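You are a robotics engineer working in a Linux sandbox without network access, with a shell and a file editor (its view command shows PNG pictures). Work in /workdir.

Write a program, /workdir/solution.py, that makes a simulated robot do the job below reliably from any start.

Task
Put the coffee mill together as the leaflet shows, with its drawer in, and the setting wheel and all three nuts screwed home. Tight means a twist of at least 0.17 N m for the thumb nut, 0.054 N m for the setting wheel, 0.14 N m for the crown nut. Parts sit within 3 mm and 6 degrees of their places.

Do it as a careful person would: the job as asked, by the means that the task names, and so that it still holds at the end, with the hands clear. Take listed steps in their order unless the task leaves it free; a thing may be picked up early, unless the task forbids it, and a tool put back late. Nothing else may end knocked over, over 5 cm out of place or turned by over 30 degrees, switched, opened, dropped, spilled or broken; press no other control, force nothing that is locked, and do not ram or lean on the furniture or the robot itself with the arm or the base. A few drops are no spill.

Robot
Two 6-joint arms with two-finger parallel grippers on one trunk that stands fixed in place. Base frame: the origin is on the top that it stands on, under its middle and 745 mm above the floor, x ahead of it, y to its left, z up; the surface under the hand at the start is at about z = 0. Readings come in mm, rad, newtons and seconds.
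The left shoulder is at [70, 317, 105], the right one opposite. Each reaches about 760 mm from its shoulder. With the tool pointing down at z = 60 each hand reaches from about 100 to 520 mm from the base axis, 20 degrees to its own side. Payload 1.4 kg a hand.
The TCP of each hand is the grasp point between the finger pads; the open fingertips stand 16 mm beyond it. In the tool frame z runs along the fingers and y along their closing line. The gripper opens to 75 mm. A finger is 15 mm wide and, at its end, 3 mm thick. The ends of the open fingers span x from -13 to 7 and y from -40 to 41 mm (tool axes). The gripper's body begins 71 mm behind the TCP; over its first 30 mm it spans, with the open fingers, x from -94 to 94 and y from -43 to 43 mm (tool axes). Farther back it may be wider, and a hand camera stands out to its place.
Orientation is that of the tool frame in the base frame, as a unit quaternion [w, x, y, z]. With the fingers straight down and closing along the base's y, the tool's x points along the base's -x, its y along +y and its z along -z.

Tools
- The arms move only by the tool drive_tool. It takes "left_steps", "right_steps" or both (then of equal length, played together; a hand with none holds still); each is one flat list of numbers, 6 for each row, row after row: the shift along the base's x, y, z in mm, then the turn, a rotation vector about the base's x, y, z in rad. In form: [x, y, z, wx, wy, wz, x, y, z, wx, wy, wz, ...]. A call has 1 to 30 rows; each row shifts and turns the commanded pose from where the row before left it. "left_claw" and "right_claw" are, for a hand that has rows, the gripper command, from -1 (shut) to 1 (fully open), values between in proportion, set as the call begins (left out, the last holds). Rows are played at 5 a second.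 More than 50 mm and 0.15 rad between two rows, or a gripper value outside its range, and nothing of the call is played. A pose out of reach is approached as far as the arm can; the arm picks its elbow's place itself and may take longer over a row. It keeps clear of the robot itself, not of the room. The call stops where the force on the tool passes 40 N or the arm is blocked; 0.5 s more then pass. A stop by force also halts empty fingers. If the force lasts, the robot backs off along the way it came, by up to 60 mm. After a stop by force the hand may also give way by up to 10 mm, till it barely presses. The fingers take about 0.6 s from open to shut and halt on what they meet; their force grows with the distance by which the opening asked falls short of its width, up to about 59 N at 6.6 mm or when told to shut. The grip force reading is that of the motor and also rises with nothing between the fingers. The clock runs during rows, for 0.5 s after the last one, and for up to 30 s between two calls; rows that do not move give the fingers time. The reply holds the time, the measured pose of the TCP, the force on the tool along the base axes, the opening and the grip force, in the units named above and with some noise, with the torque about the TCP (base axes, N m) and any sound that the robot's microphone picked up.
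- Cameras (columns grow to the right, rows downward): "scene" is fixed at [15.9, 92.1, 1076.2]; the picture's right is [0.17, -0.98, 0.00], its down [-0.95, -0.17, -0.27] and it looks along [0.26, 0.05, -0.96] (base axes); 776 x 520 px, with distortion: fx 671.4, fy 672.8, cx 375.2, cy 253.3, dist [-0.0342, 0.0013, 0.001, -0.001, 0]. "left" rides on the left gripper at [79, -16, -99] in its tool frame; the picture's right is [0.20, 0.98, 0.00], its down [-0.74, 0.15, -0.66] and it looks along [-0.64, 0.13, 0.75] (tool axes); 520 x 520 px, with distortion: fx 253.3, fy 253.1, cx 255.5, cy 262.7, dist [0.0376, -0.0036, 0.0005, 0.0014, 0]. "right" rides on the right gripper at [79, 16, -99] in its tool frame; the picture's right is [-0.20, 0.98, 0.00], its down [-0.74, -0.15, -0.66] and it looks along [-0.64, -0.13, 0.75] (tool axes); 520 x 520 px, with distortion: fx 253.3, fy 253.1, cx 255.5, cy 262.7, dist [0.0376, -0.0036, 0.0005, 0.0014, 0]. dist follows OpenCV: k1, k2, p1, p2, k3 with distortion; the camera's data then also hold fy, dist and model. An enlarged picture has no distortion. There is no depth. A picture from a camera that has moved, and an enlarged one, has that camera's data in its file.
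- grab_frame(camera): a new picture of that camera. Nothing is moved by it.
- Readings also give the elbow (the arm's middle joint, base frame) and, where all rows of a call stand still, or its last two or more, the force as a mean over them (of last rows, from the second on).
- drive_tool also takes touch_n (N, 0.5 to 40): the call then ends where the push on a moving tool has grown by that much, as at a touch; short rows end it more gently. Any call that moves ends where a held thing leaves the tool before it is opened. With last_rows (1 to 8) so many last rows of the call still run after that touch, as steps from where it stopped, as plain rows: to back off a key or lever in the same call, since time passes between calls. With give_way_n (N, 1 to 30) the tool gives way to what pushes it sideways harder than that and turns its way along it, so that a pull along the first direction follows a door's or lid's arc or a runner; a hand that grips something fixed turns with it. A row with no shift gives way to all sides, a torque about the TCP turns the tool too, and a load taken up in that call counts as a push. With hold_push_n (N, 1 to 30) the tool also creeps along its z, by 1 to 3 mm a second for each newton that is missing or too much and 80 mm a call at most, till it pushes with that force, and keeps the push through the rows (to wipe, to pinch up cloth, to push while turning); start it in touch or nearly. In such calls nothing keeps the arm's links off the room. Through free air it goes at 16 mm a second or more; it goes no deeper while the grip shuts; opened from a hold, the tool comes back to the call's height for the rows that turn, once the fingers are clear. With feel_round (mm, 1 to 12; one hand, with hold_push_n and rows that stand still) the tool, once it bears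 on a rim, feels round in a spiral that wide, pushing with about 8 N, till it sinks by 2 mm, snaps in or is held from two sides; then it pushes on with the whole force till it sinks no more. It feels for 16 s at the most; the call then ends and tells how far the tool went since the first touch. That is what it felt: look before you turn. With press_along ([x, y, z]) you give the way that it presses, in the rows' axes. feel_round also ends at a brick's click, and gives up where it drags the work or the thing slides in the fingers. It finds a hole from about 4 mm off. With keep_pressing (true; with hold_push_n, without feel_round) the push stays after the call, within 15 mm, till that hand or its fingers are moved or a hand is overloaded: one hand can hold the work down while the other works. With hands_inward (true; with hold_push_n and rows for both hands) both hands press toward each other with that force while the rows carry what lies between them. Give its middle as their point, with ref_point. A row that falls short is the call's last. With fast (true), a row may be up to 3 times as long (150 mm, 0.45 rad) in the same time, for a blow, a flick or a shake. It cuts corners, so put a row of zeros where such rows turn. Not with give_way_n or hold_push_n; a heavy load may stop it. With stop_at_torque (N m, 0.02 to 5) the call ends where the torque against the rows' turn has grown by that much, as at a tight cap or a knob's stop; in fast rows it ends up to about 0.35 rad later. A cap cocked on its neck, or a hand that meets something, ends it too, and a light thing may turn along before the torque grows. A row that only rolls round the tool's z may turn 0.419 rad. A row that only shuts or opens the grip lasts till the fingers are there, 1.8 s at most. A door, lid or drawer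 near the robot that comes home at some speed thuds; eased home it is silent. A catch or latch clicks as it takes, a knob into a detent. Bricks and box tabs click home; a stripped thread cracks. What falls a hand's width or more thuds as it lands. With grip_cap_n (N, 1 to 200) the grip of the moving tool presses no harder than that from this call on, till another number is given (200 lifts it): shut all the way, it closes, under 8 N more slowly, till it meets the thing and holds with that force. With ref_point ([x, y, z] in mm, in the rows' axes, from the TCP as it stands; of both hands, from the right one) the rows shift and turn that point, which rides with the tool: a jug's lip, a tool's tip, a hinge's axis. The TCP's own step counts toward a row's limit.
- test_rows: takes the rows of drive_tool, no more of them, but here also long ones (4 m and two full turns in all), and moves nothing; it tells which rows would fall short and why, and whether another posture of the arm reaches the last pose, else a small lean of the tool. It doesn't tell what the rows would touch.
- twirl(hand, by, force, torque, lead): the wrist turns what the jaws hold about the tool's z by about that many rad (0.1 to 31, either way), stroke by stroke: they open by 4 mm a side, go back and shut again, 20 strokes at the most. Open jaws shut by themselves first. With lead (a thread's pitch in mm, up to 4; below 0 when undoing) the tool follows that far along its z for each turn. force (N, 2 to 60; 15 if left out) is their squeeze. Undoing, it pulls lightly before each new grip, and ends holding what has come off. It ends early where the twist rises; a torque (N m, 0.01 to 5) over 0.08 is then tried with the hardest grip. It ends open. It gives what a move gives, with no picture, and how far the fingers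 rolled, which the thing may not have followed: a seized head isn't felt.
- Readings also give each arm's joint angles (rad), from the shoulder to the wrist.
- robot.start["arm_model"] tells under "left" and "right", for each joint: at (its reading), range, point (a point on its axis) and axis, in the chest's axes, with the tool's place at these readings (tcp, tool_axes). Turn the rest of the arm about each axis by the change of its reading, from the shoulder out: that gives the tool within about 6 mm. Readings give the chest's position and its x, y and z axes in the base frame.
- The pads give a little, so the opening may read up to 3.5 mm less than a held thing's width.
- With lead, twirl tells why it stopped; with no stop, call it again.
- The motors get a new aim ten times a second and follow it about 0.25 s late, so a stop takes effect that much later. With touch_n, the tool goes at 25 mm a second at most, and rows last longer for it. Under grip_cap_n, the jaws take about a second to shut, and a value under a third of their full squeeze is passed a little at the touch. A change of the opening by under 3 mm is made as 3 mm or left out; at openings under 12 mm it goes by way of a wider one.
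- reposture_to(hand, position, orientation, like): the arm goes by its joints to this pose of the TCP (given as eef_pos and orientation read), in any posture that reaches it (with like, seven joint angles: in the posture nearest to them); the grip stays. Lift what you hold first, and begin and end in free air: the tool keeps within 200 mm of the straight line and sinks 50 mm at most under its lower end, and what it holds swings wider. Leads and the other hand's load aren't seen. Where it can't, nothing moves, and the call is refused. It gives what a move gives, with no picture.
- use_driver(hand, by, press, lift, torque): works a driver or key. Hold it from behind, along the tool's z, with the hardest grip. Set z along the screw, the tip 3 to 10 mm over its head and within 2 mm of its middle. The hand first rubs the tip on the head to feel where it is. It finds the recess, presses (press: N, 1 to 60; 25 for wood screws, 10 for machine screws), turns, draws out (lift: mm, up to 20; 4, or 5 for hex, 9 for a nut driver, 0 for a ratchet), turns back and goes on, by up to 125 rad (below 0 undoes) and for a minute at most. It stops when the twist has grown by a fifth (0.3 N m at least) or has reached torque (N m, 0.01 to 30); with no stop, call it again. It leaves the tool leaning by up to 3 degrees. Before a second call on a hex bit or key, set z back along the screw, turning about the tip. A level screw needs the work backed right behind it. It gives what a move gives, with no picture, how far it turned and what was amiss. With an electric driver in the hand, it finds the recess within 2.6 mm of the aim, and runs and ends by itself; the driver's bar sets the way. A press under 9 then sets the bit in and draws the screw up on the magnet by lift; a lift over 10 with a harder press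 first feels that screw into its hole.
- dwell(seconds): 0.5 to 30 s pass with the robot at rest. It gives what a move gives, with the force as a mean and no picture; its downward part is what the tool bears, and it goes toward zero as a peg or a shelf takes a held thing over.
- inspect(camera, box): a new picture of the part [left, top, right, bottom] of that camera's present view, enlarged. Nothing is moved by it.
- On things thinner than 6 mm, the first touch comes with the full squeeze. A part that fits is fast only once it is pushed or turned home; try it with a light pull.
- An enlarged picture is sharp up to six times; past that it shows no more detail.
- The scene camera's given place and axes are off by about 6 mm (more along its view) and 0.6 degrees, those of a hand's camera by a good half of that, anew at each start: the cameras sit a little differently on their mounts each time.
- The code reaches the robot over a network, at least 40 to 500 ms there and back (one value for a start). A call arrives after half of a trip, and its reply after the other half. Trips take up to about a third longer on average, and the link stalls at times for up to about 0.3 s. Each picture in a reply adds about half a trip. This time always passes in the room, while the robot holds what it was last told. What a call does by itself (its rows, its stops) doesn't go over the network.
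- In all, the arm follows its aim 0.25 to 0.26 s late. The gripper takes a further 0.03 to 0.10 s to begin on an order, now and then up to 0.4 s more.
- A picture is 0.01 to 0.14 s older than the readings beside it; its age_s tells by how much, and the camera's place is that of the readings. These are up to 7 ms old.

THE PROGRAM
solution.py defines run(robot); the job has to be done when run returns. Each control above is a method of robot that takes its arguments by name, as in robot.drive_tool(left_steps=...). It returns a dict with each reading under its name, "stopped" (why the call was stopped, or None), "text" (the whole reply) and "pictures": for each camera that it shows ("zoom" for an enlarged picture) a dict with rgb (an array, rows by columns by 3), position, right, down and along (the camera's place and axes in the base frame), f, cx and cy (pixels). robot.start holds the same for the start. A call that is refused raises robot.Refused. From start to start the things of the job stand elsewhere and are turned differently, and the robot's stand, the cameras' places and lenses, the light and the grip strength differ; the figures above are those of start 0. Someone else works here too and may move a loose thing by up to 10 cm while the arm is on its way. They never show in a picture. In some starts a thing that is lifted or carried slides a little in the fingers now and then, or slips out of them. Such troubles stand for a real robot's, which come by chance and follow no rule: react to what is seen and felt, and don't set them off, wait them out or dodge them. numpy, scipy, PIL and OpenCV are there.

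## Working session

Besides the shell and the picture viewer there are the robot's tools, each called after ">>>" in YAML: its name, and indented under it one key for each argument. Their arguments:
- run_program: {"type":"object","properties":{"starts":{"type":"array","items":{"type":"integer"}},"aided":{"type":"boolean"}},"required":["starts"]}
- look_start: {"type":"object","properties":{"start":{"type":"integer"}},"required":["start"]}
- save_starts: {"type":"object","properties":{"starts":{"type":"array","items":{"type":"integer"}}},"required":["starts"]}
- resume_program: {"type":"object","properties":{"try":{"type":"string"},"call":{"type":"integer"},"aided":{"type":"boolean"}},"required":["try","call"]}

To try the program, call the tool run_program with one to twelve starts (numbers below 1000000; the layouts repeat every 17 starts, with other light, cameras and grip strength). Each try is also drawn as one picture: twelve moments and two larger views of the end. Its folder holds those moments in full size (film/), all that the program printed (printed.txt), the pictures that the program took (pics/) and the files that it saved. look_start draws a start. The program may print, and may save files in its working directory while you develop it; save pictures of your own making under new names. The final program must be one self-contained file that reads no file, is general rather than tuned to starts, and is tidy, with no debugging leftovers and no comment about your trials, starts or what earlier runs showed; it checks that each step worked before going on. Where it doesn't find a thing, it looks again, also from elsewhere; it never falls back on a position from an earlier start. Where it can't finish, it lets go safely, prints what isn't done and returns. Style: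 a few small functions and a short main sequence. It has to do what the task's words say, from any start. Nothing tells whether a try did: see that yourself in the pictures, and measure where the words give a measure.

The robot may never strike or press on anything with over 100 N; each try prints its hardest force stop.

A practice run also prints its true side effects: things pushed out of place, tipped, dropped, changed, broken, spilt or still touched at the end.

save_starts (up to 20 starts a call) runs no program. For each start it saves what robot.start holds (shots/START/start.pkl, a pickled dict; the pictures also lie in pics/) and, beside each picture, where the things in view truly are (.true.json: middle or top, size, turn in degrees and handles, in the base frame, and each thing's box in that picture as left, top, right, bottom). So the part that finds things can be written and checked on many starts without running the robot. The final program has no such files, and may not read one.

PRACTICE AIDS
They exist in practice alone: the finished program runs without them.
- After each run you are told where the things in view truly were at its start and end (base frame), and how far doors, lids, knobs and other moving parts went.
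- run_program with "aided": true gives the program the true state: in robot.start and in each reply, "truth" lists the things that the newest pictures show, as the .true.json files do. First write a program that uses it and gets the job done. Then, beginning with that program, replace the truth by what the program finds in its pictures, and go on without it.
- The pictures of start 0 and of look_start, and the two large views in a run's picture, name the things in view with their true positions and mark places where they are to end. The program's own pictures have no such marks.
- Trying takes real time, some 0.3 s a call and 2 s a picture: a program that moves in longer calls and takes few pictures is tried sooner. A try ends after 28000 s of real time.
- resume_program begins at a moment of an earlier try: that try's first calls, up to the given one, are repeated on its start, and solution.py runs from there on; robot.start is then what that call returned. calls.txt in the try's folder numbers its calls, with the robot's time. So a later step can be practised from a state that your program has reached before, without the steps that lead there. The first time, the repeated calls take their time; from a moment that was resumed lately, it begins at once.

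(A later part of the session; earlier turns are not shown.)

```bash
cd /workdir && cat src/l_workshop.py src/m_main.py src/k_screwing.py
```

```text
# ---------------------------------------------------------------- one part after the other

class Workshop(Screwing):
    def draw_near(self):
        """Stands the box where one arm can work over it with upright fingers, and the other one reaches it."""
        def cost(stand):
            near, far = sorted(self.arms, key=lambda arm: arm.distance(stand))
            slant = wrap(yaw_of(stand) - near.bearing(stand))
            return (4 * max(abs(near.distance(stand) - 255) - 15, 0) + 0.5 * far.distance(stand)
                    + 2 * min(abs(slant + 35), abs(slant - 45), 60)
                    + 2 * max(abs(wrap(yaw_of(stand) - far.bearing(stand), 180)) - 50, 0))

        self.move_box(cost, lambda stand: norm(stand[:2, 3]) > 235)

    def places(self, arm, part, hold, relief):
        """The part's places in the box's frame that the arm reaches with a hold, the best first."""
        if abs(lean_of(hold)) > (66 if part.kind == "spindle" else 38):
            return
        places = [place for place in part.turned(part.home) if part.grip.keeps_lane(place @ hold)]
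        for place in sorted(places, key=lambda place: arm.spin(self.box.pose @ place @ at(yaw=-40 * bool(part.thread)) @ hold)):
            over = self.box.pose @ part.over(place)
            if arm.reaches(self.box.pose @ place @ hold, at(z=max(relief.depth(over[None, :3, 3]), 0) + 10) @ over @ hold):
                yield place

    def plan(self, arm, part, pose, relief):
        """A hold and a place with which an arm can take a part from a pose to the mill, or None."""
        return next(((hold, place) for hold in self.holds(arm, part.grip_at(pose), pose, relief)
                     for place in self.places(arm, part, hold, relief)), None)

    def pass_on(self, part, near, relief):
        """Puts a part where the arm near the mill can take it there. One that has fallen over is stood up, or is first
        laid so that it can be."""
        def is_ready(spot):
            return self.plan(near, part, spot, relief)

        def can_be_raised(spot):
            return any(LEANS[0] < lean_of(hold) < LEANS[1] for hold in self.holds(near, part.grip_at(spot), spot, relief))

        aims = [(part.rests[part.kind == "spindle"], is_ready)] + [(rest, can_be_raised) for rest in part.rests[1:2]]
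        for (rest, suits), arm in product(aims, sorted(self.arms, key=lambda arm: arm.distance(part.pose))):
            if self.put_aside(arm, part, part.grip_at(part.pose), rest,
                              lambda spot: max(abs(near.distance(spot) - 250), abs(arm.distance(spot) - 250)), suits):
                return
        raise Trouble(f"the {part.name} is out of reach")

    def fetch(self, part):
        """Takes up a part, after it has been passed on if need be. Returns the part's place."""
        near, relief = self.nearest(self.box.pose), self.relief(6, part)
        if self.holder:
            self.check_hold()
            return next(self.places(self.holder, part, self.hold, relief), part.home)
        for _ in range(4):
            for arm in (near,) if part.thread else (near, self.other(near)):
                if plan := self.plan(arm, part, part.pose, relief):
                    self.take(arm, part, plan[0], part.grip_at(part.pose))
                    return plan[1]
            self.pass_on(part, near, relief)
        raise Trouble(f"the {part.name} can't be brought to the mill")

    def take_again(self, arm, part):
        """Grips a part that isn't home on the mill yet, and takes it on toward its place. Returns the arm."""
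        if part.thread:
            self.move(arm, arm.over(self.grip_at(arm, part, 0), 25), opening=part.grip.open)
            self.watch(self.other(arm), part.place[:3, 3])
            self.regrip(arm, part)
            return arm
        place, part.pose, part.place = at(*part.home[:3, 3], yaw_of(part.place)), self.box.pose @ part.place, None
        relief = self.relief(3, part)
        arm, hold = next(((arm, hold) for arm in (arm, self.other(arm))
                          for hold in self.holds(arm, part.grip, part.pose, relief)
                          if part.grip.keeps_lane(place @ hold)), (None, None))
        if not arm:
            raise Trouble(f"the {part.name} is out of reach")
        self.grasp(arm, part, hold, part.grip)
        self.watch(self.other(arm), place[:3, 3])
        if part is self.drawer:
            self.push_in(range(5, 130, 10))
        else:
            around = apply(place, part.mesh.points)
            self.put_down(place, self.compare(around), around)
        return arm

    def attach(self, part):
        """Takes a part from where it is to its place, and checks that it is there."""
        arm = self.nearest(self.box.pose)
        if part.place is not None and part.is_home(part.place) and not part.thread:
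            return
        if part.place is not None:
            arm = self.take_again(arm, part)
        elif part is self.drawer:
            arm = self.slide_in()
        else:
            if part.kind == "seat" and not self.holder:
                self.draw_near()
                self.close_drawer()
            if part is self.crank and not self.holder:
                self.set_square(arm)
            place, arm = self.fetch(part), self.holder
            self.put_down(place, *self.present(place))
        if part.thread:
            self.screw_home(arm, part)
        if not self.examine(arm, part):
            part.pose, part.place = self.box.pose @ part.place, None
            raise Trouble(f"the {part.name} isn't on the mill")
        if not part.is_home(part.place):
            raise Trouble(f"the {part.name} doesn't sit right")
        if part.kind == "crown":
            self.turn_crank(arm, part, 0, 2.5)

    def back_out(self):
        """Draws the held part off the mill, the way it went on."""
        arm, part = self.holder, self.load
        place = inv(self.box.pose) @ arm.pose() @ inv(self.hold)
        way = unit(gap(part.home, part.over(part.home))[:3])
        out = gap(place, part.over(part.home))[:3]
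        if norm(np.cross(out, way)) < 25 and out @ way > -10:
            arm.shift(*self.box.pose[:3, :3] @ way * (out @ way + 12), stride=10)

    def free_hands(self):
        """Takes the hands clear of the work; one may keep a part that it holds."""
        if self.holder and self.grip.fits(self.holder.opening()):
            self.back_out()
        else:
            self.holder = None
        for arm in self.arms:
            if arm is not self.holder and arm.reading("grip_force") > 10 and arm.opening() > 3:
                arm.grip(arm.opening() + 12)
            arm.rise(40)

    def is_on_mill(self, part):
        """Looks for a part on the mill, if it was last seen there."""
        place, arm = inv(self.box.pose) @ part.pose, self.nearest(self.box.pose)
        if norm(gap(place, part.home)[:2]) > (130 if part is self.drawer else 40):
            return False
        part.pose, part.place = None, at(*part.home[:3, 3], yaw_of(place))
        self.overlook(arm, self.box.pose @ part.home)
        self.watch(self.other(arm), part.home[:3, 3])
        if not self.examine(arm, part):
            part.pose, part.place = self.box.pose @ place, None
        return part.place is not None

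    def recover(self, part, attempt):
        """Frees the hands, and looks for the mill and for a part anew. A part that won't go on is taken up anew."""
        self.free_hands()
        if self.holder and attempt % 2 == 0 and part.kind != "spindle":
            self.set_down(part.origin)
        if self.holder:
            self.withdraw(self.holder)
        self.find([self.box], [self.box.pose])
        if part.place is None and not self.holder and not self.is_on_mill(part):
            self.find([part], [part.pose], fallen=True)

    def mount(self, part):
        """Puts a part on, and tries again where that fails."""
        losses = 0
        for attempt in range(7):
            try:
                if attempt:
                    self.recover(part, attempt)
                return self.attach(part)
            except Trouble as trouble:
                print(f"Trouble with the {part.name}: {trouble}.")
                losses += isinstance(trouble, Lost)
                if losses > 1:
                    break
        raise Trouble(f"the {part.name} couldn't be put on")

    def let_go(self):
        """Puts a held part back and takes the hands away, as far as that can be done."""
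        for step in (self.free_hands, lambda: self.holder and self.set_down(self.load.origin), self.park):
            with suppress(Trouble):
                step()


def run(robot):
    shop = Workshop(robot)
    todo = list(shop.parts)
    try:
        shop.survey()
        while todo:
            shop.mount(todo[0])
            todo.pop(0)
        todo.append(shop.drawer)
        shop.close_drawer()
        shop.park()
    except Trouble as trouble:
        shop.let_go()
        print(f"Stopped: {trouble}. Not done: {', '.join(part.name for part in todo)}.")


# ---------------------------------------------------------------- screwing

class Screwing(Fitting):
    def grip_at(self, arm, part, spin):
        """The tool's pose on a threaded part on the mill, turned by so much from the way that the arm points."""
        axis = self.box.pose @ part.place
        return at(*axis[:3, 3], arm.bearing(axis)) @ part.grip.hold(spin, 20)

    def sweep(self, arm, part):
        """The least and the most spin with which an arm can grip a threaded part."""
        most = 45 if self.holds_crank(self.other(arm)) else 75
        spins = [spin for spin in np.arange(-most, most + 1, 7.5) if arm.reaches(self.grip_at(arm, part, spin))]
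        if len(spins) < 6:
            raise Trouble(f"the {arm.side} hand can't turn the {part.name}")
        return spins[0], spins[-1]

    def room(self, arm, part):
        """How far the hand can still turn a part clockwise."""
        return wrap(heading_of(arm.pose()) - arm.bearing(self.box.pose @ part.place)) - self.sweep(arm, part)[0]

    def arc(self, arm, part, start, angles, push=0):
        """The waypoints that turn a gripped part clockwise by the angles, from a pose of the tool."""
        centre = (self.box.pose @ part.place)[:3, 3]
        centre += start[:3, 1] * ((start[:3, 3] - centre) @ start[:3, 1])
        return arm.path(*[at(*centre, -angle) @ at(*-centre) @ at(z=-push) @ start for angle in angles])

    def regrip(self, arm, part, spin=90):
        """Takes a new grip on a threaded part, at the start of a stroke if no spin is given."""
        if arm.opening() < part.grip.width + 5:
            arm.grip(part.grip.open)
        self.sight(arm, self.box, 6)
        spin = np.clip(spin, *self.sweep(arm, part))
        swing = wrap(heading_of(arm.pose()) - heading_of(self.grip_at(arm, part, spin)))
        if abs(swing) > 10:
            arm.follow(self.arc(arm, part, arm.pose(), np.linspace(0, swing, 12)[1:]))
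            self.sight(arm, self.box, 6)
        hold = self.grip_at(arm, part, spin)
        for _ in range(3):
            if norm(gap(arm.pose(), hold)[:3]) > 2:
                arm.glide(hold)
        if not part.grip.fits(arm.grip(0)):
            raise Trouble(f"the fingers missed the {part.name}")

    def wind(self, arm, part):
        """Turns the gripped part by a stroke. Returns if it resisted; if not, the hand has gone back open."""
        start, angles = arm.pose(), np.arange(0, max(self.room(arm, part), 0) + 4, 7.5)
        stopped = arm.follow(self.arc(arm, part, start, angles, part.thread.push), stop_at_torque=0.25)
        part.place = at(z=part.thread.lead * wrap(heading_of(arm.pose()) - heading_of(start)) / 360) @ part.place
        if not stopped:
            back = self.arc(arm, part, start, [*angles[::-3], 0])
            if part.thread.push:
                arm.follow(back[:1], onward=True)
            arm.follow(back, onward=True, fast=True, opening=part.grip.open)
        return bool(stopped)

    def tighten(self, arm, part):
        """Presses on the gripped part and turns it on in small steps. Returns if the twist came up and stayed."""
        thread, start, room = part.thread, arm.pose(), self.room(arm, part)
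        arm.aimed, angle, push, twists = arm.joints(), 0, 0, [0] * thread.steps
        while angle < room and np.mean(twists[-thread.steps:]) < thread.twist:
            while thread.press and push < 70 and (lack := thread.press - arm.reading("force")[2]) > 0:
                push += np.clip(lack, 2, 12)
                if arm.follow(self.arc(arm, part, start, [angle], push), stride=5, onward=True):
                    return False
            angle += thread.step
            if arm.follow(self.arc(arm, part, start, angle - np.array([2, 1, 0]) * thread.step / 3, push), onward=True):
                return False
            twists.append(min(arm.reading("wrist_torque")[2], 1.5 * thread.twist))
            if angle > 4 * thread.step and np.mean(twists[-3:]) < thread.twist / 2:
                break
        arm.follow(self.arc(arm, part, start, [angle - thread.step / 2]), stride=10, onward=True)
        return np.mean(twists[-thread.steps:]) >= thread.twist

    def screw_home(self, arm, part):
        """Screws a gripped part home stroke by stroke, and lets go."""
        home, helper = part.home[2, 3], self.other(arm)
        for stroke in range(45):
            if part.place[2, 3] < home - 0.4 or self.wind(arm, part):
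                if part.kind == "crown" and part.place[2, 3] < home + 1 and not self.holds_crank(helper):
                    self.hold_crank(helper, part)
                elif self.tighten(arm, part):
                    break
                part.place[2, 3] = max(part.place[2, 3], home - 0.2)
            elif stroke % 6 == 5 and not self.holds_crank(helper):
                reckoned = part.place[2, 3]
                self.examine(arm, part)
                if part.place[2, 3] < reckoned + 1.5:
                    part.place[2, 3] = reckoned
            self.regrip(arm, part)
        else:
            raise Trouble(f"the {part.name} doesn't get tight")
        self.release(arm, part.grip)
        arm.rise(30)
        if self.holds_crank(helper):
            helper.grip(50)
            helper.glide(helper.pose() @ at(z=-70))
            self.watch(helper, part.home[:3, 3])

    def turn_crank(self, arm, crown, goal, tolerance, back=180):
        """Turns the crank to a yaw on the mill by the seated crown nut: clockwise, or back by so much at the most."""
        for _ in range(10):
            self.sight(self.other(arm), self.box, 6)
            self.sight(arm, self.box, 6)
            angle = np.clip((yaw_of(self.crank.place) - goal + back) % 360 - back, -110, 110)
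            if abs(angle) < tolerance:
                return
            self.regrip(arm, crown, angle / 2)
            arm.follow(self.arc(arm, crown, arm.pose(), np.linspace(0, angle, 8)))
            self.release(arm, crown.grip)
        raise Trouble("the crank doesn't turn with the crown nut")

    def holds_crank(self, arm):
        return KNOB.fits(arm.opening()) and arm.reading("grip_force") > 10

    def hold_crank(self, helper, crown):
        """Turns the crank toward a hand, which takes its knob from the side so that the spindle can't turn."""
        arm, hold = self.other(helper), KNOB.hold(180, 65)
        self.release(arm, crown.grip)
        self.turn_crank(arm, crown, helper.bearing(self.box.pose) + 180 - yaw_of(self.box.pose), 20, 20)
        self.regrip(arm, crown, 0)
        self.release(arm, crown.grip)
        helper.travel(self.route(helper, self.box.pose @ self.crank.place @ hold @ at(z=-60)), opening=50)
        self.sight(helper, self.box, 6)
        hold = self.box.pose @ self.crank.place @ hold
        helper.aim(hold @ at(z=-40), hold[:3, 2], 2)
        helper.land(hold)
        if not KNOB.fits(helper.grip(0)):
            raise Trouble("the fingers missed the crank's knob")

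    def set_square(self, arm):
        """Pinches the spindle's square, which turns its flats in line with the box's sides."""
        hold = min((self.box.pose @ SQUARE.hold(heading, 20) for heading in SQUARE.headings), key=arm.spin)
        self.move(arm, at(z=25) @ hold, opening=25)
        hold = inv(self.box.pose) @ hold
        for yaw in (0, 30, 0, -30):
            self.sight(arm, self.box, 6)
            arm.aim(self.box.pose @ at(yaw=yaw) @ hold, tolerance=2)
            surplus = arm.grip(0) - SQUARE.width + 1
            if abs(surplus) < 0.8 and yaw:
                arm.glide(self.box.pose @ hold)
            arm.grip(25)
            if abs(surplus) < 0.8:
                arm.shift(z=25)
                return
            hold = at(z=2 * np.sign(surplus)) @ hold
        raise Trouble("the spindle's square can't be turned in line")
```

```bash
cd /workdir && cat src/g_bench.py src/h_lookout.py
```

```text
# ---------------------------------------------------------------- moving among the things

class Bench:
    """The robot and what it knows of the things on the table. `holder` is the arm that holds a part, the `load`,
    by a `grip`; `hold` is its tool's pose in that part's frame."""

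    def __init__(self, robot):
        self.link = Link(robot)
        self.arms = [Arm(self.link, side) for side in ("left", "right")]
        self.cameras = {arm: Camera(self.link, arm.side, arm) for arm in self.arms}
        self.scene = Camera(self.link, "scene")
        self.box, self.parts = Part("box", "box"), parts_in_order()
        self.drawer, self.crank = self.parts[0], self.parts[-2]
        self.boards = [Part("first board", "board"), Part("second board", "board")]
        self.fixtures = [TRUNK]
        self.holder = self.load = self.grip = self.hold = None
        self.skew = np.eye(4)

    def mill(self, *but):
        return sum((part.mesh.moved(part.place) for part in self.parts if part.place is not None and part not in but),
                   self.box.mesh)

    def mesh_of(self, thing):
        return self.mill() if thing is self.box else thing.mesh

    def hands(self):
        return [mesh for arm in self.arms for mesh in arm.meshes()]

    def things(self, *but):
        """The meshes of the mill and the loose parts where they stand, but for some."""
        return [(self.mill(*but) if thing is self.box else thing.mesh).moved(thing.pose)
                for thing in [*self.parts, self.box] if thing.pose is not None and thing not in but]

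    def others(self, *but):
        return self.hands() + self.things(*but)

    def relief(self, margin, *but):
        """The things in the way. Where parts are yet to be found, all counts as tall as the tallest part."""
        if any(board.pose is None for board in self.boards):
            ground = [block(*TABLE[0], *TABLE[1], 0, 120)]
        else:
            tall = 107 * (sum(part.pose is None and part.place is None for part in self.parts) > 1)
            ground = [board.mesh.moved(at(z=tall) @ board.pose) for board in self.boards]
        return Relief([*self.fixtures, *self.things(*but), *ground], margin)

    def other(self, arm):
        return self.arms[arm is self.arms[0]]

    def nearest(self, pose):
        return min(self.arms, key=lambda arm: arm.distance(pose))

    def nearest_free(self, pose):
        return self.other(self.holder) if self.holder else self.nearest(pose)

    def is_clear(self, arm, waypoints):
        """Whether an arm keeps clear of the other one and of the trunk."""
        body = self.other(arm).skeleton(self.other(arm).joints())
        balls = np.vstack([arm.skeleton(joints) for joints in waypoints])
        return norm(balls[:, None] - body).min() > 135 and norm(balls[:, :2]).min() > 100

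    def route(self, arm, pose, way=DOWN):
        if arm is self.holder:
            return arm.route(pose, self.relief(21, self.load), apply(inv(self.hold), self.load.mesh.points), way)
        return arm.route(pose, self.relief(21, *[self.load] * bool(self.holder)))

    def move(self, arm, pose, way=DOWN, opening=None):
        """Takes a hand to a pose; an empty one also to an opening. The other hand makes room."""
        waypoints = self.route(arm, pose, way)
        if not self.is_clear(arm, waypoints):
            self.withdraw(self.other(arm))
        arm.travel(waypoints, opening=None if arm is self.holder else opening)

    def withdraw(self, arm, bearing=30):
        """Takes a hand to its own side."""
        stand = at(*arm.foot, 0, np.sign(arm.foot[1]) * bearing) @ pointing(240, 0, 175, 0, 20)
        arm.travel(self.route(arm, stand), opening=None if arm is self.holder else FULL_OPENING)

    def park(self):
        for arm in self.arms:
            self.withdraw(arm, 95)

    def overlook(self, arm, spot, spin=0, lean=15, height=200, opening=FULL_OPENING):
        """Takes a hand to where its camera looks down on a spot, or as near to that as it can. Returns the camera."""
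        bearing, ahead = arm.bearing(spot), height * np.tan(np.radians(0.7 * lean + 10))
        wished = at(*spot[:2, 3], height, bearing + spin) @ pointing(-ahead, 0, 0, 0, lean)
        easy = at(*arm.foot, 0, np.clip(bearing, -75, 75)) @ pointing(250, 0, 170, spin, 25)
        stands = (nudge(wished, gap(wished, easy) * share) for share in np.linspace(0, 1, 21))
        stand = next((stand for stand in stands if arm.distance(stand) < 450 and arm.reaches(stand)), easy)
        lift = self.relief(20).depth(apply(stand, hand_points(opening))) + 15
        self.move(arm, arm.over(stand, max(lift, 0)), opening=opening)
        return self.cameras[arm]


# ---------------------------------------------------------------- finding the things

class Lookout(Bench):
    def survey(self):
        """Finds the leaflet, the box, the boards and the parts, and the robot's own errors on the way."""
        self.park()
        self.fixtures += self.find_leaflet(self.scene.look())
        self.find([self.box])
        calibration = Calibration(list(self.cameras.values()), [self.box, *self.boards])
        for arm in self.arms:
            for opening, *stand in ((62, 0, 12, 190), (30, 60, 20, 185), (62, 0, 45, 200), (62, -60, 15, 175)):
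                camera = self.overlook(arm, self.box.pose, *stand, opening)
                if stand[0] >= 0:
                    self.gauge_fingers(calibration, camera)
                self.gauge(calibration, camera, self.box)
            self.withdraw(arm, 95)
        self.find(self.boards)
        for board in self.boards:
            view = self.overlook(self.nearest(board.pose), board.pose).look()
            same, turned = (self.locate(view, board, [board.pose @ at(yaw=yaw)], 35) for yaw in (0, 90))
            if (found := turned if turned.support > same.support + 0.1 else same).support > 0.55:
                board.pose = found.pose
        for arm in self.arms:
            near, far = sorted(self.boards, key=lambda board: arm.distance(board.pose))
            for board, *stand in ((far, 0, 20, 150), (far, 40, 5, 120), (near, 55, 12, 160), (near, 0, 12, 185),
                                  (near, -55, 22, 160), (near, 0, 0, 130)):
                self.gauge(calibration, self.overlook(arm, board.pose, *stand), board)
        self.find(self.parts, [board.pose for board in self.boards])

    def find_leaflet(self, view):
        """The leaflet's stand, from the near edge of the largest white patch; nothing if it isn't seen."""
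        pixels = np.moveaxis(np.mgrid[:view.size[1], :view.size[0]][::-1], 0, -1)
        whiteness = view.rgb.min(2) * (view.on_plane(pixels, 0)[..., 0] > 330)
        paper = cv2.morphologyEx(np.uint8(whiteness > 0.55 * np.percentile(whiteness, 99)), cv2.MORPH_CLOSE, np.ones((5, 5)))
        patch = max(cv2.findContours(paper, cv2.RETR_EXTERNAL, cv2.CHAIN_APPROX_SIMPLE)[0], key=cv2.contourArea)
        corners = view.on_plane(cv2.approxPolyDP(cv2.convexHull(patch), 4, True)[:, 0], 0)
        sides = [side for side in np.stack([corners, np.roll(corners, 1, 0)], 1) if abs(side[0, 1] - side[1, 1]) > 150]
        if not sides:
            return []
        right, left = sorted(min(sides, key=lambda side: side[:, 0].sum()), key=lambda corner: corner[1])
        width = norm(left - right)
        hidden = max(420 - width, 0)
        stand = solid(*[outline(0.4 * z, 250, -hidden, width + hidden, z, 0) for z in (0, 20, 45, 80, 120, 170, 220, 280)])
        return [stand.moved(at(*right, np.degrees(np.arctan2(right[0] - left[0], left[1] - right[1]))))]

    def gauge_fingers(self, calibration, camera):
        """Tells the calibration where a camera sees its own fingers."""
        pose, mesh = camera.arm.pose(), fingers(camera.arm.opening())
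        view = camera.look(apply(pose, [[0, -42, 25], [0, 42, 25], [0, 0, -25]]), 14)
        starts = [slide(view, mesh, at(*view.pose[:3, 2] * depth) @ pose, 7) for depth in (0, -6, 6, -12, 12)]
        found = best_of(fit([view], [Guess(mesh, start, [5, 5, 5, 1, 1, 1])], [PALM.moved(pose)], (16, 8, 4, 3))
                        for start in starts)
        if found.support > 0.6:
            calibration.add(camera, view, None, found)

    def gauge(self, calibration, camera, landmark):
        """Tells the calibration where a camera sees the box or a board."""
        view, others = camera.look(apply(landmark.pose, landmark.mesh.points), 35), self.others(landmark)
        if landmark is self.box:
            start, slack = swivel(view, landmark.mesh, landmark.pose, others), [15, 15, 15, 5, 5, 5]
        else:
            start, slack = slide(view, landmark.mesh, landmark.pose, 30, others, np.eye(4), (-2, 0, 2)), [6, 6, 4, 1.2, 1.2, 2]
        found = fit([view], [Guess(landmark.mesh, start, slack)], others, (18, 10, 5, 3, 3))
        if found.support > 0.55:
            calibration.add(camera, view, landmark, found)

    def lookouts(self, spots):
        """Takes the hands from stand to stand, and gives the cameras to look with: first over some spots, then the
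        fixed one, then all over the table."""
        for spin in (0, -50, 50) if spots else ():
            yield list({self.overlook(self.nearest_free(spot), spot, spin) for spot in spots})
        self.park()
        yield [self.scene]
        near = spots[0] if spots else at(330, 0)
        sweep = [at(x, y) for x in (200, 400) for y in range(-480, 561, 130)]
        for count, spot in enumerate(sorted(sweep, key=lambda spot: norm(gap(spot, near)[:2]))):
            yield [self.overlook(self.nearest_free(spot), spot), self.scene][:1 + count % 2]

    def find(self, things, spots=(), fallen=False):
        """Finds things anew; they may have fallen over."""
        for cameras in self.lookouts(spots):
            views = [(camera, camera.look()) for camera in cameras]
            things = [thing for thing in things if not self.identify(thing, views, thing.rests if fallen else [at()])]
            if not things:
                return
        raise Lost(f"the {things[0].name} can't be found")

    def candidates(self, thing, views, rests, covers):
        """The few likeliest places of a thing in some cameras' views, as (camera, pose)."""
        mesh, tint, places, chosen = self.mesh_of(thing), TINTS[thing.kind], [], []
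        for (camera, view), rest in product(views, rests):
            for score, pose in search(view, mesh, tint, at(z=np.mean(thing.levels())) @ rest, thing.symmetry_at(rest), covers):
                places.append((score * likeness(view.tint_of(mesh.moved(pose), covers), tint) ** 0.5, camera, pose))
        for score, camera, pose in sorted(places, key=lambda place: -place[0]):
            if score > 0.1 and all(camera is not other or norm(apply(pose, mesh.middle()) - apply(old, mesh.middle())) > 12
                                   for other, old in chosen):
                chosen.append((camera, pose))
        return chosen[:4]

    def ways_near(self, thing, pose, rest):
        """Poses in which a thing lies in a way, about where it is in a pose. Round parts are turned as their board is."""
        middle = self.mesh_of(thing).middle()
        spot, yaw = apply(pose, middle)[:2], yaw_of(pose @ inv(thing.rest_at(pose)))
        if thing.symmetry_at(rest) == ROUND:
            yaw = yaw_of(min(self.boards, key=lambda board: norm(board.pose[:2, 3] - spot)).pose)
        centred = at(*-apply(rest, middle)[:2], np.mean(thing.levels())) @ rest
        return [at(*spot, 0, yaw + more) @ centred for more in range(0, thing.symmetry_at(rest), 30 if tilt_of(rest) else 90)]

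    def identify(self, thing, views, rests):
        """Looks closely at the likeliest places of a thing in some cameras' views. Returns whether it is found."""
        mesh, taken = self.mesh_of(thing), Relief([*self.fixtures, *self.things(thing)], 0)
        twins = [twin.mesh.moved(twin.pose) for twin in self.boards + self.parts
                 if twin.kind == thing.kind and twin is not thing and twin.pose is not None]
        covers, best = self.others(thing) + twins, (0.55, None)
        for camera, pose in self.candidates(thing, views, rests, covers):
            view = camera.look(apply(pose, mesh.points), 20)
            guess = max((self.locate(view, thing, self.ways_near(thing, pose, rest), 20) for rest in rests),
                        key=lambda guess: (guess.support - 0.5) * guess.seen)
            found = mesh.moved(guess.pose)
            is_new = all(norm((twin.middle() - found.middle())[:2]) > np.ptp(mesh.points[:, 0]) / 2 + 5 for twin in twins)
            is_free = thing not in self.parts or np.mean(taken.under(found.points) > found.points[:, 2] + 1) < 0.5
            is_plain = guess.seen > max(60, len(view.contour(found)[0]) / 2)
            if is_new and is_free and is_plain and likeness(view.tint_of(found, covers), TINTS[thing.kind]) > 0.4:
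                best = max(best, (guess.support, guess.pose), key=lambda pair: pair[0])
            if best[0] > 0.7:
                break
        if best[1] is not None:
            thing.pose = best[1]
        return best[1] is not None

    def locate(self, view, thing, poses, reach):
        """Fits a thing to a picture, near one of some poses. A part may also lie higher, lower or tilted."""
        rest, is_part = thing.rest_at(poses[0]), thing in self.parts
        mesh, others, is_round = self.mesh_of(thing).moved(rest), self.others(thing), thing.symmetry_at(rest) == ROUND
        yaws, spin = [0] if is_round or reach < 10 else np.arange(-2, 3) * reach / 5, 0.1 if is_round else 6

        def sought(poses, tilt):
            starts = (slide(view, mesh, pose, reach, others, np.eye(4), yaws) for pose in poses)
            return best_of(fit([view], [Guess(mesh, start, [8, 8, 8, tilt, tilt, spin])], others, (12, 6, 4, 3))
                           for start in starts)

        guess = sought([pose @ inv(rest) for pose in poses], 2)
        if is_part and guess.support < 0.62:
            changes = [at(z=-8), at(z=8), roll(13), roll(-13), pitch(13), pitch(-13)]
            guess = best_of([guess, sought([upright(guess.pose) @ change for change in changes], 6)])
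        eye, (*_, height) = view.pose[:3, 3], guess.pose[:3, 3]
        level = min(thing.levels(), key=lambda level: abs(level - height))
        if not is_part or tilt_of(guess.pose) < 5 and abs(level - height) < 4.1:
            flat = at(*eye + (guess.pose[:3, 3] - eye) * (level - eye[2]) / (height - eye[2]), yaw_of(guess.pose))
            resting = fit([view], [Guess(mesh, flat, [5, 5, 0.8, 0.1, 0.1, spin])], others, (6, 3))
            if resting.support > guess.support - 0.1:
                guess, flat = resting, upright(resting.pose)
            if guess is resting or not is_part:
                guess.pose = flat
        guess.pose = guess.pose @ rest
        return guess

    def sight(self, arm, thing, reach=20):
        """Looks at a thing that stands about where it is thought to be."""
        for reach in (reach, 45):
            view = self.cameras[arm].look(apply(thing.pose, self.mesh_of(thing).points), reach + 5)
            if thing is self.box and self.crank.place is not None:
                self.follow_crank(view)
            guess = self.locate(view, thing, [thing.pose], reach)
            if guess.support > 0.55:
                thing.pose = guess.pose
                return
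        raise Trouble(f"the {thing.name} isn't where it was")

    def follow_crank(self, view):
        """Finds how the crank is turned on the mill."""
        mesh, pose, others = self.crank.mesh, self.box.pose @ self.crank.place, self.others(self.crank)
        for yaws, least in (([0], 60), (range(0, 360, 4), 90)):
            start = slide(view, mesh, pose, 3, others, np.eye(4), yaws)
            guess = fit([view], [Guess(mesh, start, [1.5, 1.5, 1, 0.5, 0.5, 5])], others, (12, 6, 4, 3))
            if guess.support > 0.55 and guess.seen > least:
                self.crank.place = at(*self.crank.place[:3, 3], yaw_of(inv(self.box.pose) @ guess.pose))
                return
```

```bash
cd /workdir && cat dev/harness.py dev/dev_solution.py dev/spy.py build.sh dev/ed.py
```

```text
from lib import *
import lib,time,traceback
from spy import Spy
S={}
def say(*a): S['spy'].say(*a)
def note(*a):
    with open('fits.txt','a') as f: print(f"[{S['spy'].n}]",*a,file=f)
def caller(k=2):
    f=sys._getframe(k)
    while f.f_code.co_name[0]=='<' or f.f_code.co_name in('best_of','sought','g'): f=f.f_back
    return f.f_code.co_name
_fit=lib.fit
def logged_fit(views,guesses,others=(),*a,**k):
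    v0=[v.pose for v in views]
    r=_fit(views,guesses,others,*a,**k)
    who=caller(); t=''
    for g in guesses:
        kind=[n for n,m in MESHES.items() if m is g.mesh]
        t+=f" {kind[0] if kind else '-'} {g.support:.2f}/{g.seen} "+(show(g.pose) if len(guesses)==1 else '')+str(g6(gap(g.first,g.pose)).round(1))
    note('  fit',who,[v.n for v in views],t,*([g6(gap(p,v.pose))[3:].round(1) for p,v in zip(v0,views)] if len(views)>1 else []))
    for v in views:
        if r.support>=getattr(v,'best',0)-.1*(len(views)>1):
            v.best=r.support
            cv2.imwrite(f'my/{v.n:04d}_fit.jpg',draw(v,[g.mesh.moved(g.pose) for g in guesses],others,None,col=(0,255,255) if r.support>.5 else (0,0,255),spacing=8))
    return r
lib.fit=logged_fit; fit=logged_fit
_look=Camera.enlarge
def look(self,*a,**k):
    v=_look(self,*a,**k); v.n=S['spy'].n; pickle.dump(v.pose,open(f'my/{v.n:04d}.pose','wb')); return v
Camera.enlarge=look
NAMES={'box':'mill box','drawer':'grounds drawer','seat':'burr seat','ring':'burr ring','spindle':'burr spindle','hopper':'bean hopper','pillar':'brass pillar','bridge':'bearing bridge','nut':'thumb nut','washer':'thrust washer','wheel':'setting wheel','crank':'mill crank','crown':'crown nut','board':'-'}
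def true_pose(t,kind):
    p=MESHES[kind].points; c=(p.min(0)+p.max(0))/2
    if kind=='spindle': c[2]-=5
    T=at(*t['centre'],t['yaw'])@at(*-c)
    if kind=='box': T[2,3]=0
    return T
def known(kind): return [t for t in S['spy'].seen.values() if t['name']==NAMES[kind]]
def truth_of(kind):
    return [(t['centre'],t['yaw'],t.get('tilt'),t['foot_top_z']) for t in S['spy'].truth or [] if t['name']==NAMES[kind]]
def error(p):
    c=[true_pose(t,p.kind) for t in S['spy'].truth or [] if t['name']==NAMES[p.kind]]
    if not c or p.pose is None: return '?'
    t=min((t for t in S['spy'].truth if t['name']==NAMES[p.kind]),key=lambda t:norm(t['centre']-p.pose[:3,3]))
    if tilt_of(p.pose)>20 or t.get('tilt',0)>20:
        d=apply(p.pose,p.mesh.middle()-[0,0,5*(p.kind=='spindle')])-t['centre']; e=tilt_of(p.pose)-t.get('tilt',0)
        return f"{d.round()} true tilt {t.get('tilt')}"+(' WRONG' if norm(d)>18 or (abs(e)>25 and not (p.kind in('pillar','wheel','washer','bridge') and abs(abs(e)-180)<25)) else '')
    T=min(c,key=lambda T:norm(gap(T,p.pose)[:3])); d=gap(T,p.pose)[:3].round().astype(int).tolist()
    y=wrap(yaw_of(p.pose)-yaw_of(T),p.symmetry) if p.symmetry>ROUND else 0
    return f"{d} {y:.0f}"+(' WRONG' if norm(np.array(d))>18 or abs(y)>10 else '')
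def start(robot):
    S['spy']=Spy(robot); return S['spy']
def save(w,tag,loud=True):
    r,w.link.robot=w.link.robot,None
    pickle.dump((w,S['spy'].n+S.get('base',0)),open(f'state_{tag}.pkl','wb')); w.link.robot=r; (say if loud else note)('saved',tag,'call',S['spy'].n+S.get('base',0))
def load_state(run,tag): return pickle.load(open(glob.glob(f'/workdir/runs/{run}*')[0]+f'/state_{tag}.pkl','rb'))
def restore(robot,run,tag):
    spy=start(robot); w,S['base']=load_state(run,tag); w.link.robot=spy
    if 'left_eef_pos' in robot.start: w.link.readings=robot.start
    else: spy.last=w.link.readings
    for p,q in zip(w.parts+[w.box]+w.boards,parts_in_order()+[Part('box','box')]+[Part('board','board')]*2): p.__dict__.update({k:v for k,v in q.__dict__.items() if k not in('pose','place','mate','origin')})
    return w
def rel_truth(kind):
    T=S['spy'].truth or []; b=[t for t in T if t['name']=='mill box']
    if not b: return None
    B=true_pose(b[0],'box')
    return [(apply(inv(B),true_pose(t,kind)[:3,3]).round(1).tolist(),round(wrap(t['yaw']-b[0]['yaw']),1),t.get('tilt'),t['foot_top_z']) for t in T if t['name']==NAMES[kind]]
def wrapm(name,after,cls=None):
    cls=cls or Workshop; f=getattr(cls,name)
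    def g(self,*a,**k):
        r=f(self,*a,**k); after(self,r,*a,**k); return r
    setattr(cls,name,g)
def trouble(name):
    f=getattr(Workshop,name)
    def g(w,*a):
        p=a[0] if a else None
        if name=='attach': say('==',p.name,f'cpu {time.process_time():.0f}'); S['spy'].current=NAMES[p.kind]
        try: r=f(w,*a)
        except Trouble as t:
            say('TROUBLE',t,[f.name for f in traceback.extract_tb(t.__traceback__)[1:] if f.name!='g'],truth_of(p.kind) if p else ''); raise
        if name=='attach': save(w,p.name.replace(' ','_'),False)
        return r
    setattr(Workshop,name,g)
def surveyed(w,r):
    say('cal',S['cal'].misses.round().astype(int),f'cpu {time.process_time():.0f}')
    for a,c in w.cameras.items(): note(a.side,np.degrees(a.offsets),g6(gap(at(*a.foot),a.base)),g6(gap(np.eye(4),c.mount)))
    save(w,'cal')
def instrument():
    wrapm('__init__',lambda c,r,*a: S.update(cal=c),Calibration)
    wrapm('survey',surveyed)
    wrapm('find_leaflet',lambda w,r,v: say('  leaflet',v.n,[m.points[4:8,:2].round().tolist() for m in r]))
    wrapm('identify',lambda w,r,p,views,rests: say('  found' if r else '  NOT found',p.name,[v.n for c,v in views],*([show(p.pose),error(p)] if r else [])))
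    wrapm('slide_box',lambda w,r,stand,arm,hold: say('  box',arm.side,show(stand),show(w.box.pose)))
    wrapm('take',lambda w,r,arm,p,hold,*a,**k: say('  took',arm.side,arm.opening(),'r',round(arm.distance(arm.pose())),'spin',round(arm.spin(arm.pose())),'hold',g6(gap(hold,w.hold)).round(0)))
    wrapm('tighten',lambda w,r,arm,p: say('  tighten',r,round(p.place[2,3],1),[t[1] for t in rel_truth(p.kind) or []],[t[1] for t in rel_truth('spindle') or []]))
    wrapm('turn_crank',lambda w,r,arm,p,*a: say('  crank',round(yaw_of(w.crank.place),1),rel_truth('crank')))
    wrapm('hold_crank',lambda w,r,arm,p: say('  knob',arm.opening()))
    wrapm('drawer_gap',lambda w,r,arm: say('  drawer out',round(r,1),rel_truth('drawer')))
    wrapm('rub',lambda w,r,k: say('  rub',k))
    wrapm('peck',lambda w,r,s: say('  peck',round(s[2,3],1)))
    wrapm('compare',lambda w,r,*a: note('    seen',f"({r[0,3]:.2f},{r[1,3]:.2f},{r[2,3]:.1f}) yaw {yaw_of(r):.1f} tilt {tilt_of(r):.1f}",*([w.load.mate.place[:3,3]] if w.load.mate else []),[t[:3] for t in rel_truth(w.load.kind) or []]))
    wrapm('examine',lambda w,r,arm,p: (say if caller(2) in('attach','is_on_mill') else note)('  sits',r,g6(gap(p.home,p.place)).round(1),[t[:3] for t in rel_truth(p.kind) or []]))
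    for name in ('attach','recover','survey'): trouble(name)
def force_drops(chances,seed,tilt=30):
    rng=np.random.default_rng(seed); done=set(); move=Workshop.move
    def g(w,arm,pose,*a,**k):
        if arm is w.holder and w.load.name not in done:
            done.add(w.load.name)
            if rng.random()<chances.get(w.load.kind,0):
                way=w.route(arm,pose)
                if not w.is_clear(arm,way): w.withdraw(w.other(arm))
                arm.follow(way[:max(1,int(rng.uniform(.1,.55)*(len(way)-3)))])
                with suppress(Trouble): arm.glide(at(z=15)@arm.pose()@pitch(-rng.uniform(0,tilt)))
                arm.grip(w.grip.open); arm.grip(0); say('  DROPPED',w.load.name,arm.pose()[:3,3].round())
                w.load.pose=arm.pose()@inv(w.hold) if False else w.load.pose
                raise Trouble('dropped')
        return move(w,arm,pose,*a,**k)
    Workshop.move=g
_inst=instrument
def instrument():
    _inst()
    wrapm('set_down',lambda w,r,spot: say('  put',show(spot)))
import os; os.environ['OPENBLAS_NUM_THREADS']='1'
import sys; sys.path.insert(0,'/workdir/dev')
from harness import *
cv2.setNumThreads(1)
def run(robot):
    instrument()
    try: lib.run(start(robot))
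    except SystemExit: pass
    except Exception: say(traceback.format_exc())
import json,time,os,pickle,cv2,numpy as np
class Spy:
    def __init__(s,robot):
        s._r=robot; s.start=robot.start; s.n=0; s.f=open('log.jsonl','w'); s.last=robot.start; s.truth=robot.start.get('truth'); s.Refused=robot.Refused; s.log=open('out.txt','w')
        s.known={}; s.current=None
        os.makedirs('my',exist_ok=True)
    def say(s,*a):
        print(f"[{s.n} t={s.last['time']:.0f}]",*a,file=s.log); s.log.flush()
    def watch(s):
        for name in {t['name'] for t in s.truth}:
            now=[t for t in s.truth if t['name']==name]; old=s.known.setdefault(name,[])
            for t in now:
                c=np.array(t['centre']); d=[np.linalg.norm(c-o) for o in old]
                if len(old)<(2 if name in('thumb nut','brass pillar') else 1) and (not d or min(d)>8): old.append(c); continue
                k=int(np.argmin(d))
                if d[k]>8 and name!=s.current and (c[2]<55 and name!='grounds drawer' or name=='mill box'): s.say('   MOVED',name,old[k],c,t.get('yaw'),t.get('tilt'))
                old[k]=c
    def __getattr__(s,name):
        def call(**k):
            t=time.time(); r=getattr(s._r,name)(**k); s.n+=1
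            if 'left_eef_pos' in r: s.last=r
            if r.get('truth'): s.truth=r['truth']; s.watch()
            s.f.write(json.dumps(dict(n=s.n,name=name,args=k,wall=time.time()-t,r={a:b for a,b in r.items() if a not in('pictures',)}),default=lambda o:np.asarray(o).tolist())+'\n'); s.f.flush()
            extra=[l for l in r.get('text','').split('\n') if not l.startswith(('time:','left_','right_','chest','left joints allow','right joints allow')) and 'of its own' not in l and name not in ('grab_frame','inspect')]
            if extra or r.get('stopped'): s.say('   >>',name,r.get('stopped'),'|'.join(extra))
            for c,p in r.get('pictures',{}).items():
                cv2.imwrite(f'my/{s.n:04d}.jpg',p['rgb'][...,::-1],[1,95])
                pickle.dump(dict({a:b for a,b in p.items() if a!='rgb'},camera=k.get('camera'),truth=r.get('truth'),read={a:b for a,b in s.last.items() if a not in('pictures','text','truth')}),open(f'my/{s.n:04d}.pkl','wb'))
            return r
        return call
#!/bin/sh
# build.sh final|dev: writes solution.py
cd /workdir
if [ "$1" = final ]; then cat src/*.py > solution.py; else cp dev/dev_solution.py solution.py; fi
def sub(f,a,b,n=1):
    f='/workdir/'+f; s=open(f).read(); assert s.count(a)>=1,(f,a); assert n!=1 or s.count(a)==1,(f,a,s.count(a)); open(f,'w').write(s.replace(a,b))
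def cut(f,a,b,new):
    f='/workdir/'+f; s=open(f).read(); i=s.index(a); j=s.index(b,i) if b else len(s); open(f,'w').write(s[:i]+new+s[j:])
```

```bash
cd /workdir && cat dev/fits.py dev/log.py dev/track.py; ls runs | tail -20; grep -n "==\|peck\|rub\|TROUBLE" runs/053_start151/out.txt | sed -n 1,80p
```

```text
import sys,re,glob
run,a,b=sys.argv[1],int(sys.argv[2]),int(sys.argv[3]); pat=sys.argv[4] if len(sys.argv)>4 else ''
for l in open(glob.glob(f'/workdir/runs/{run}*')[0]+'/fits.txt'):
    m=re.match(r'\[(\d+)\]',l)
    if m and a<=int(m[1])<=b and re.search(pat,l): print(re.sub(r' +',' ',l.rstrip())[:200])
import sys,re,glob
# log.py run [from-part [to-part]] : compact log
run=sys.argv[1]; a=sys.argv[2] if len(sys.argv)>2 else None; b=sys.argv[3] if len(sys.argv)>3 else None
for d in sorted(glob.glob(f'/workdir/runs/{run}*')):
    print('#####',d.split('/')[-1]); on=not a; last=None; out=[]
    for l in open(d+'/out.txt'):
        if a and '== '+a in l: on=True
        if b and '== '+b in l: on=False
        l=re.sub(r'\|?stops so far: \d+, the hardest at \d+ N','',l.rstrip())
        if not on or 'NOT found' in l or l.endswith('drive_tool None ') or 'saved' in l or ('  found' in l and 'WRONG' not in l and 'box' in l): continue
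        l=re.sub(r'; the commanded pose is now the measured one','',l); l=re.sub(r'\|?stopped in row \d+ \(\w+ hand\): the held thing left the tool',' LEFT',l)
        l=re.sub(r' cpu \d+','',l); l=re.sub(r' t=\d+','',l); l=re.sub(r' +',' ',l).replace('.0,',',').replace('.0]',']')
        if re.match(r'\[\d+\] (peck|rub)',l): out[-1]+=' |'+l.split('] ')[1]; continue
        out.append(l[:230])
    print('\n'.join(out))
import sys,json,glob
run,name,a,b=sys.argv[1],sys.argv[2],int(sys.argv[3]),int(sys.argv[4])
for l in open(glob.glob(f'/workdir/runs/{run}*')[0]+'/log.jsonl'):
    l=json.loads(l)
    if a<=l['n']<=b:
        t=[(t['centre'],t['yaw'],t.get('tilt')) for t in (l.get('truth') or l['r'].get('truth') or []) if name in t['name']]
        if t: print(l['n'],t)
050_start125
051_start136
051_start137
051_start138
051_start139
051_start140
051_start141
051_start142
051_start143
051_start144
051_start145
051_start146
051_start147
052_start141
053_start148
053_start149
053_start150
053_start151
053_start152
053_start154
22:[96 t=222] == drawer cpu 64
25:[143 t=266] == burr seat cpu 71
33:[227 t=364] == burr ring cpu 80
36:[258 t=397] == spindle cpu 84
39:[292 t=428] == hopper cpu 88
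42:[330 t=469] == first pillar cpu 94
44:[366 t=520]   peck 122.5
46:[378 t=526] == second pillar cpu 100
48:[407 t=570]   peck 137.6
49:[412 t=576]   peck 137.5
50:[417 t=583]   peck 137.5
51:[425 t=591]   peck 137.3
52:[430 t=597]   peck 137.4
53:[435 t=603]   peck 137.4
54:[440 t=610]   peck 137.5
55:[443 t=612]   peck 137.4
56:[454 t=621]   peck 122.0
57:[459 t=628]   peck 121.9
58:[463 t=633]   rub 1
60:[475 t=639] == bridge cpu 109
62:[521 t=688]   peck 122.8
63:[526 t=695]   peck 122.6
64:[530 t=700]   rub 1
65:[534 t=705]   rub 2
66:[539 t=712]   peck 122.6
67:[544 t=718]   peck 122.7
68:[548 t=724]   rub 1
69:[552 t=729]   rub 2
70:[557 t=736]   peck 122.4
71:[562 t=742]   peck 122.5
72:[566 t=747]   rub 1
73:[572 t=752]   peck 125.0
74:[577 t=758]   peck 122.7
75:[582 t=765]   peck 125.9
76:[590 t=773]   peck 122.1
77:[593 t=776]   peck 125.9
78:[598 t=783]   peck 122.8
79:[603 t=789]   peck 125.8
80:[607 t=794]   rub 1
81:[613 t=799]   peck 124.0
82:[618 t=806]   peck 122.8
83:[622 t=810]   peck 125.8
84:[627 t=817]   peck 122.6
85:[632 t=824]   peck 125.8
86:[636 t=829]   rub 1
87:[640 t=834]   rub 2
88:[645 t=840]   peck 122.5
89:[650 t=847]   peck 126.2
90:[653 t=850]   rub 1
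91:[656 t=853]   rub 2
92:[662 t=857]   peck 124.5
93:[667 t=864]   peck 123.2
94:[672 t=870]   peck 125.7
95:[675 t=873]   rub 1
96:[683 t=881]   peck 124.0
97:[687 t=886]   rub 1
98:[694 t=893]   peck 125.0
99:[699 t=900]   peck 122.8
100:[704 t=906]   peck 126.0
101:[708 t=912]   rub 1
102:[714 t=916]   peck 124.4
103:[719 t=923]   peck 123.1
104:[722 t=926]   peck 125.9
105:[727 t=932]   peck 122.3
106:[732 t=939]   peck 125.8
107:[736 t=944]   rub 1
108:[744 t=953]   peck 123.8
109:[747 t=956]   rub 1
110:[755 t=964]   peck 124.2
111:[758 t=967]   rub 1
112:[764 t=972]   peck 124.6
113:[769 t=978]   peck 122.7
114:[772 t=981]   peck 125.9
115:[778 t=985]   peck 123.3
116:[783 t=992]   peck 122.3
117:[787 t=996]   rub 1
118:[790 t=999]   rub 2
119:[793 t=1002]   peck 123.0
120:[798 t=1008]   peck 121.9
121:[802 t=1013]   peck 125.9
```

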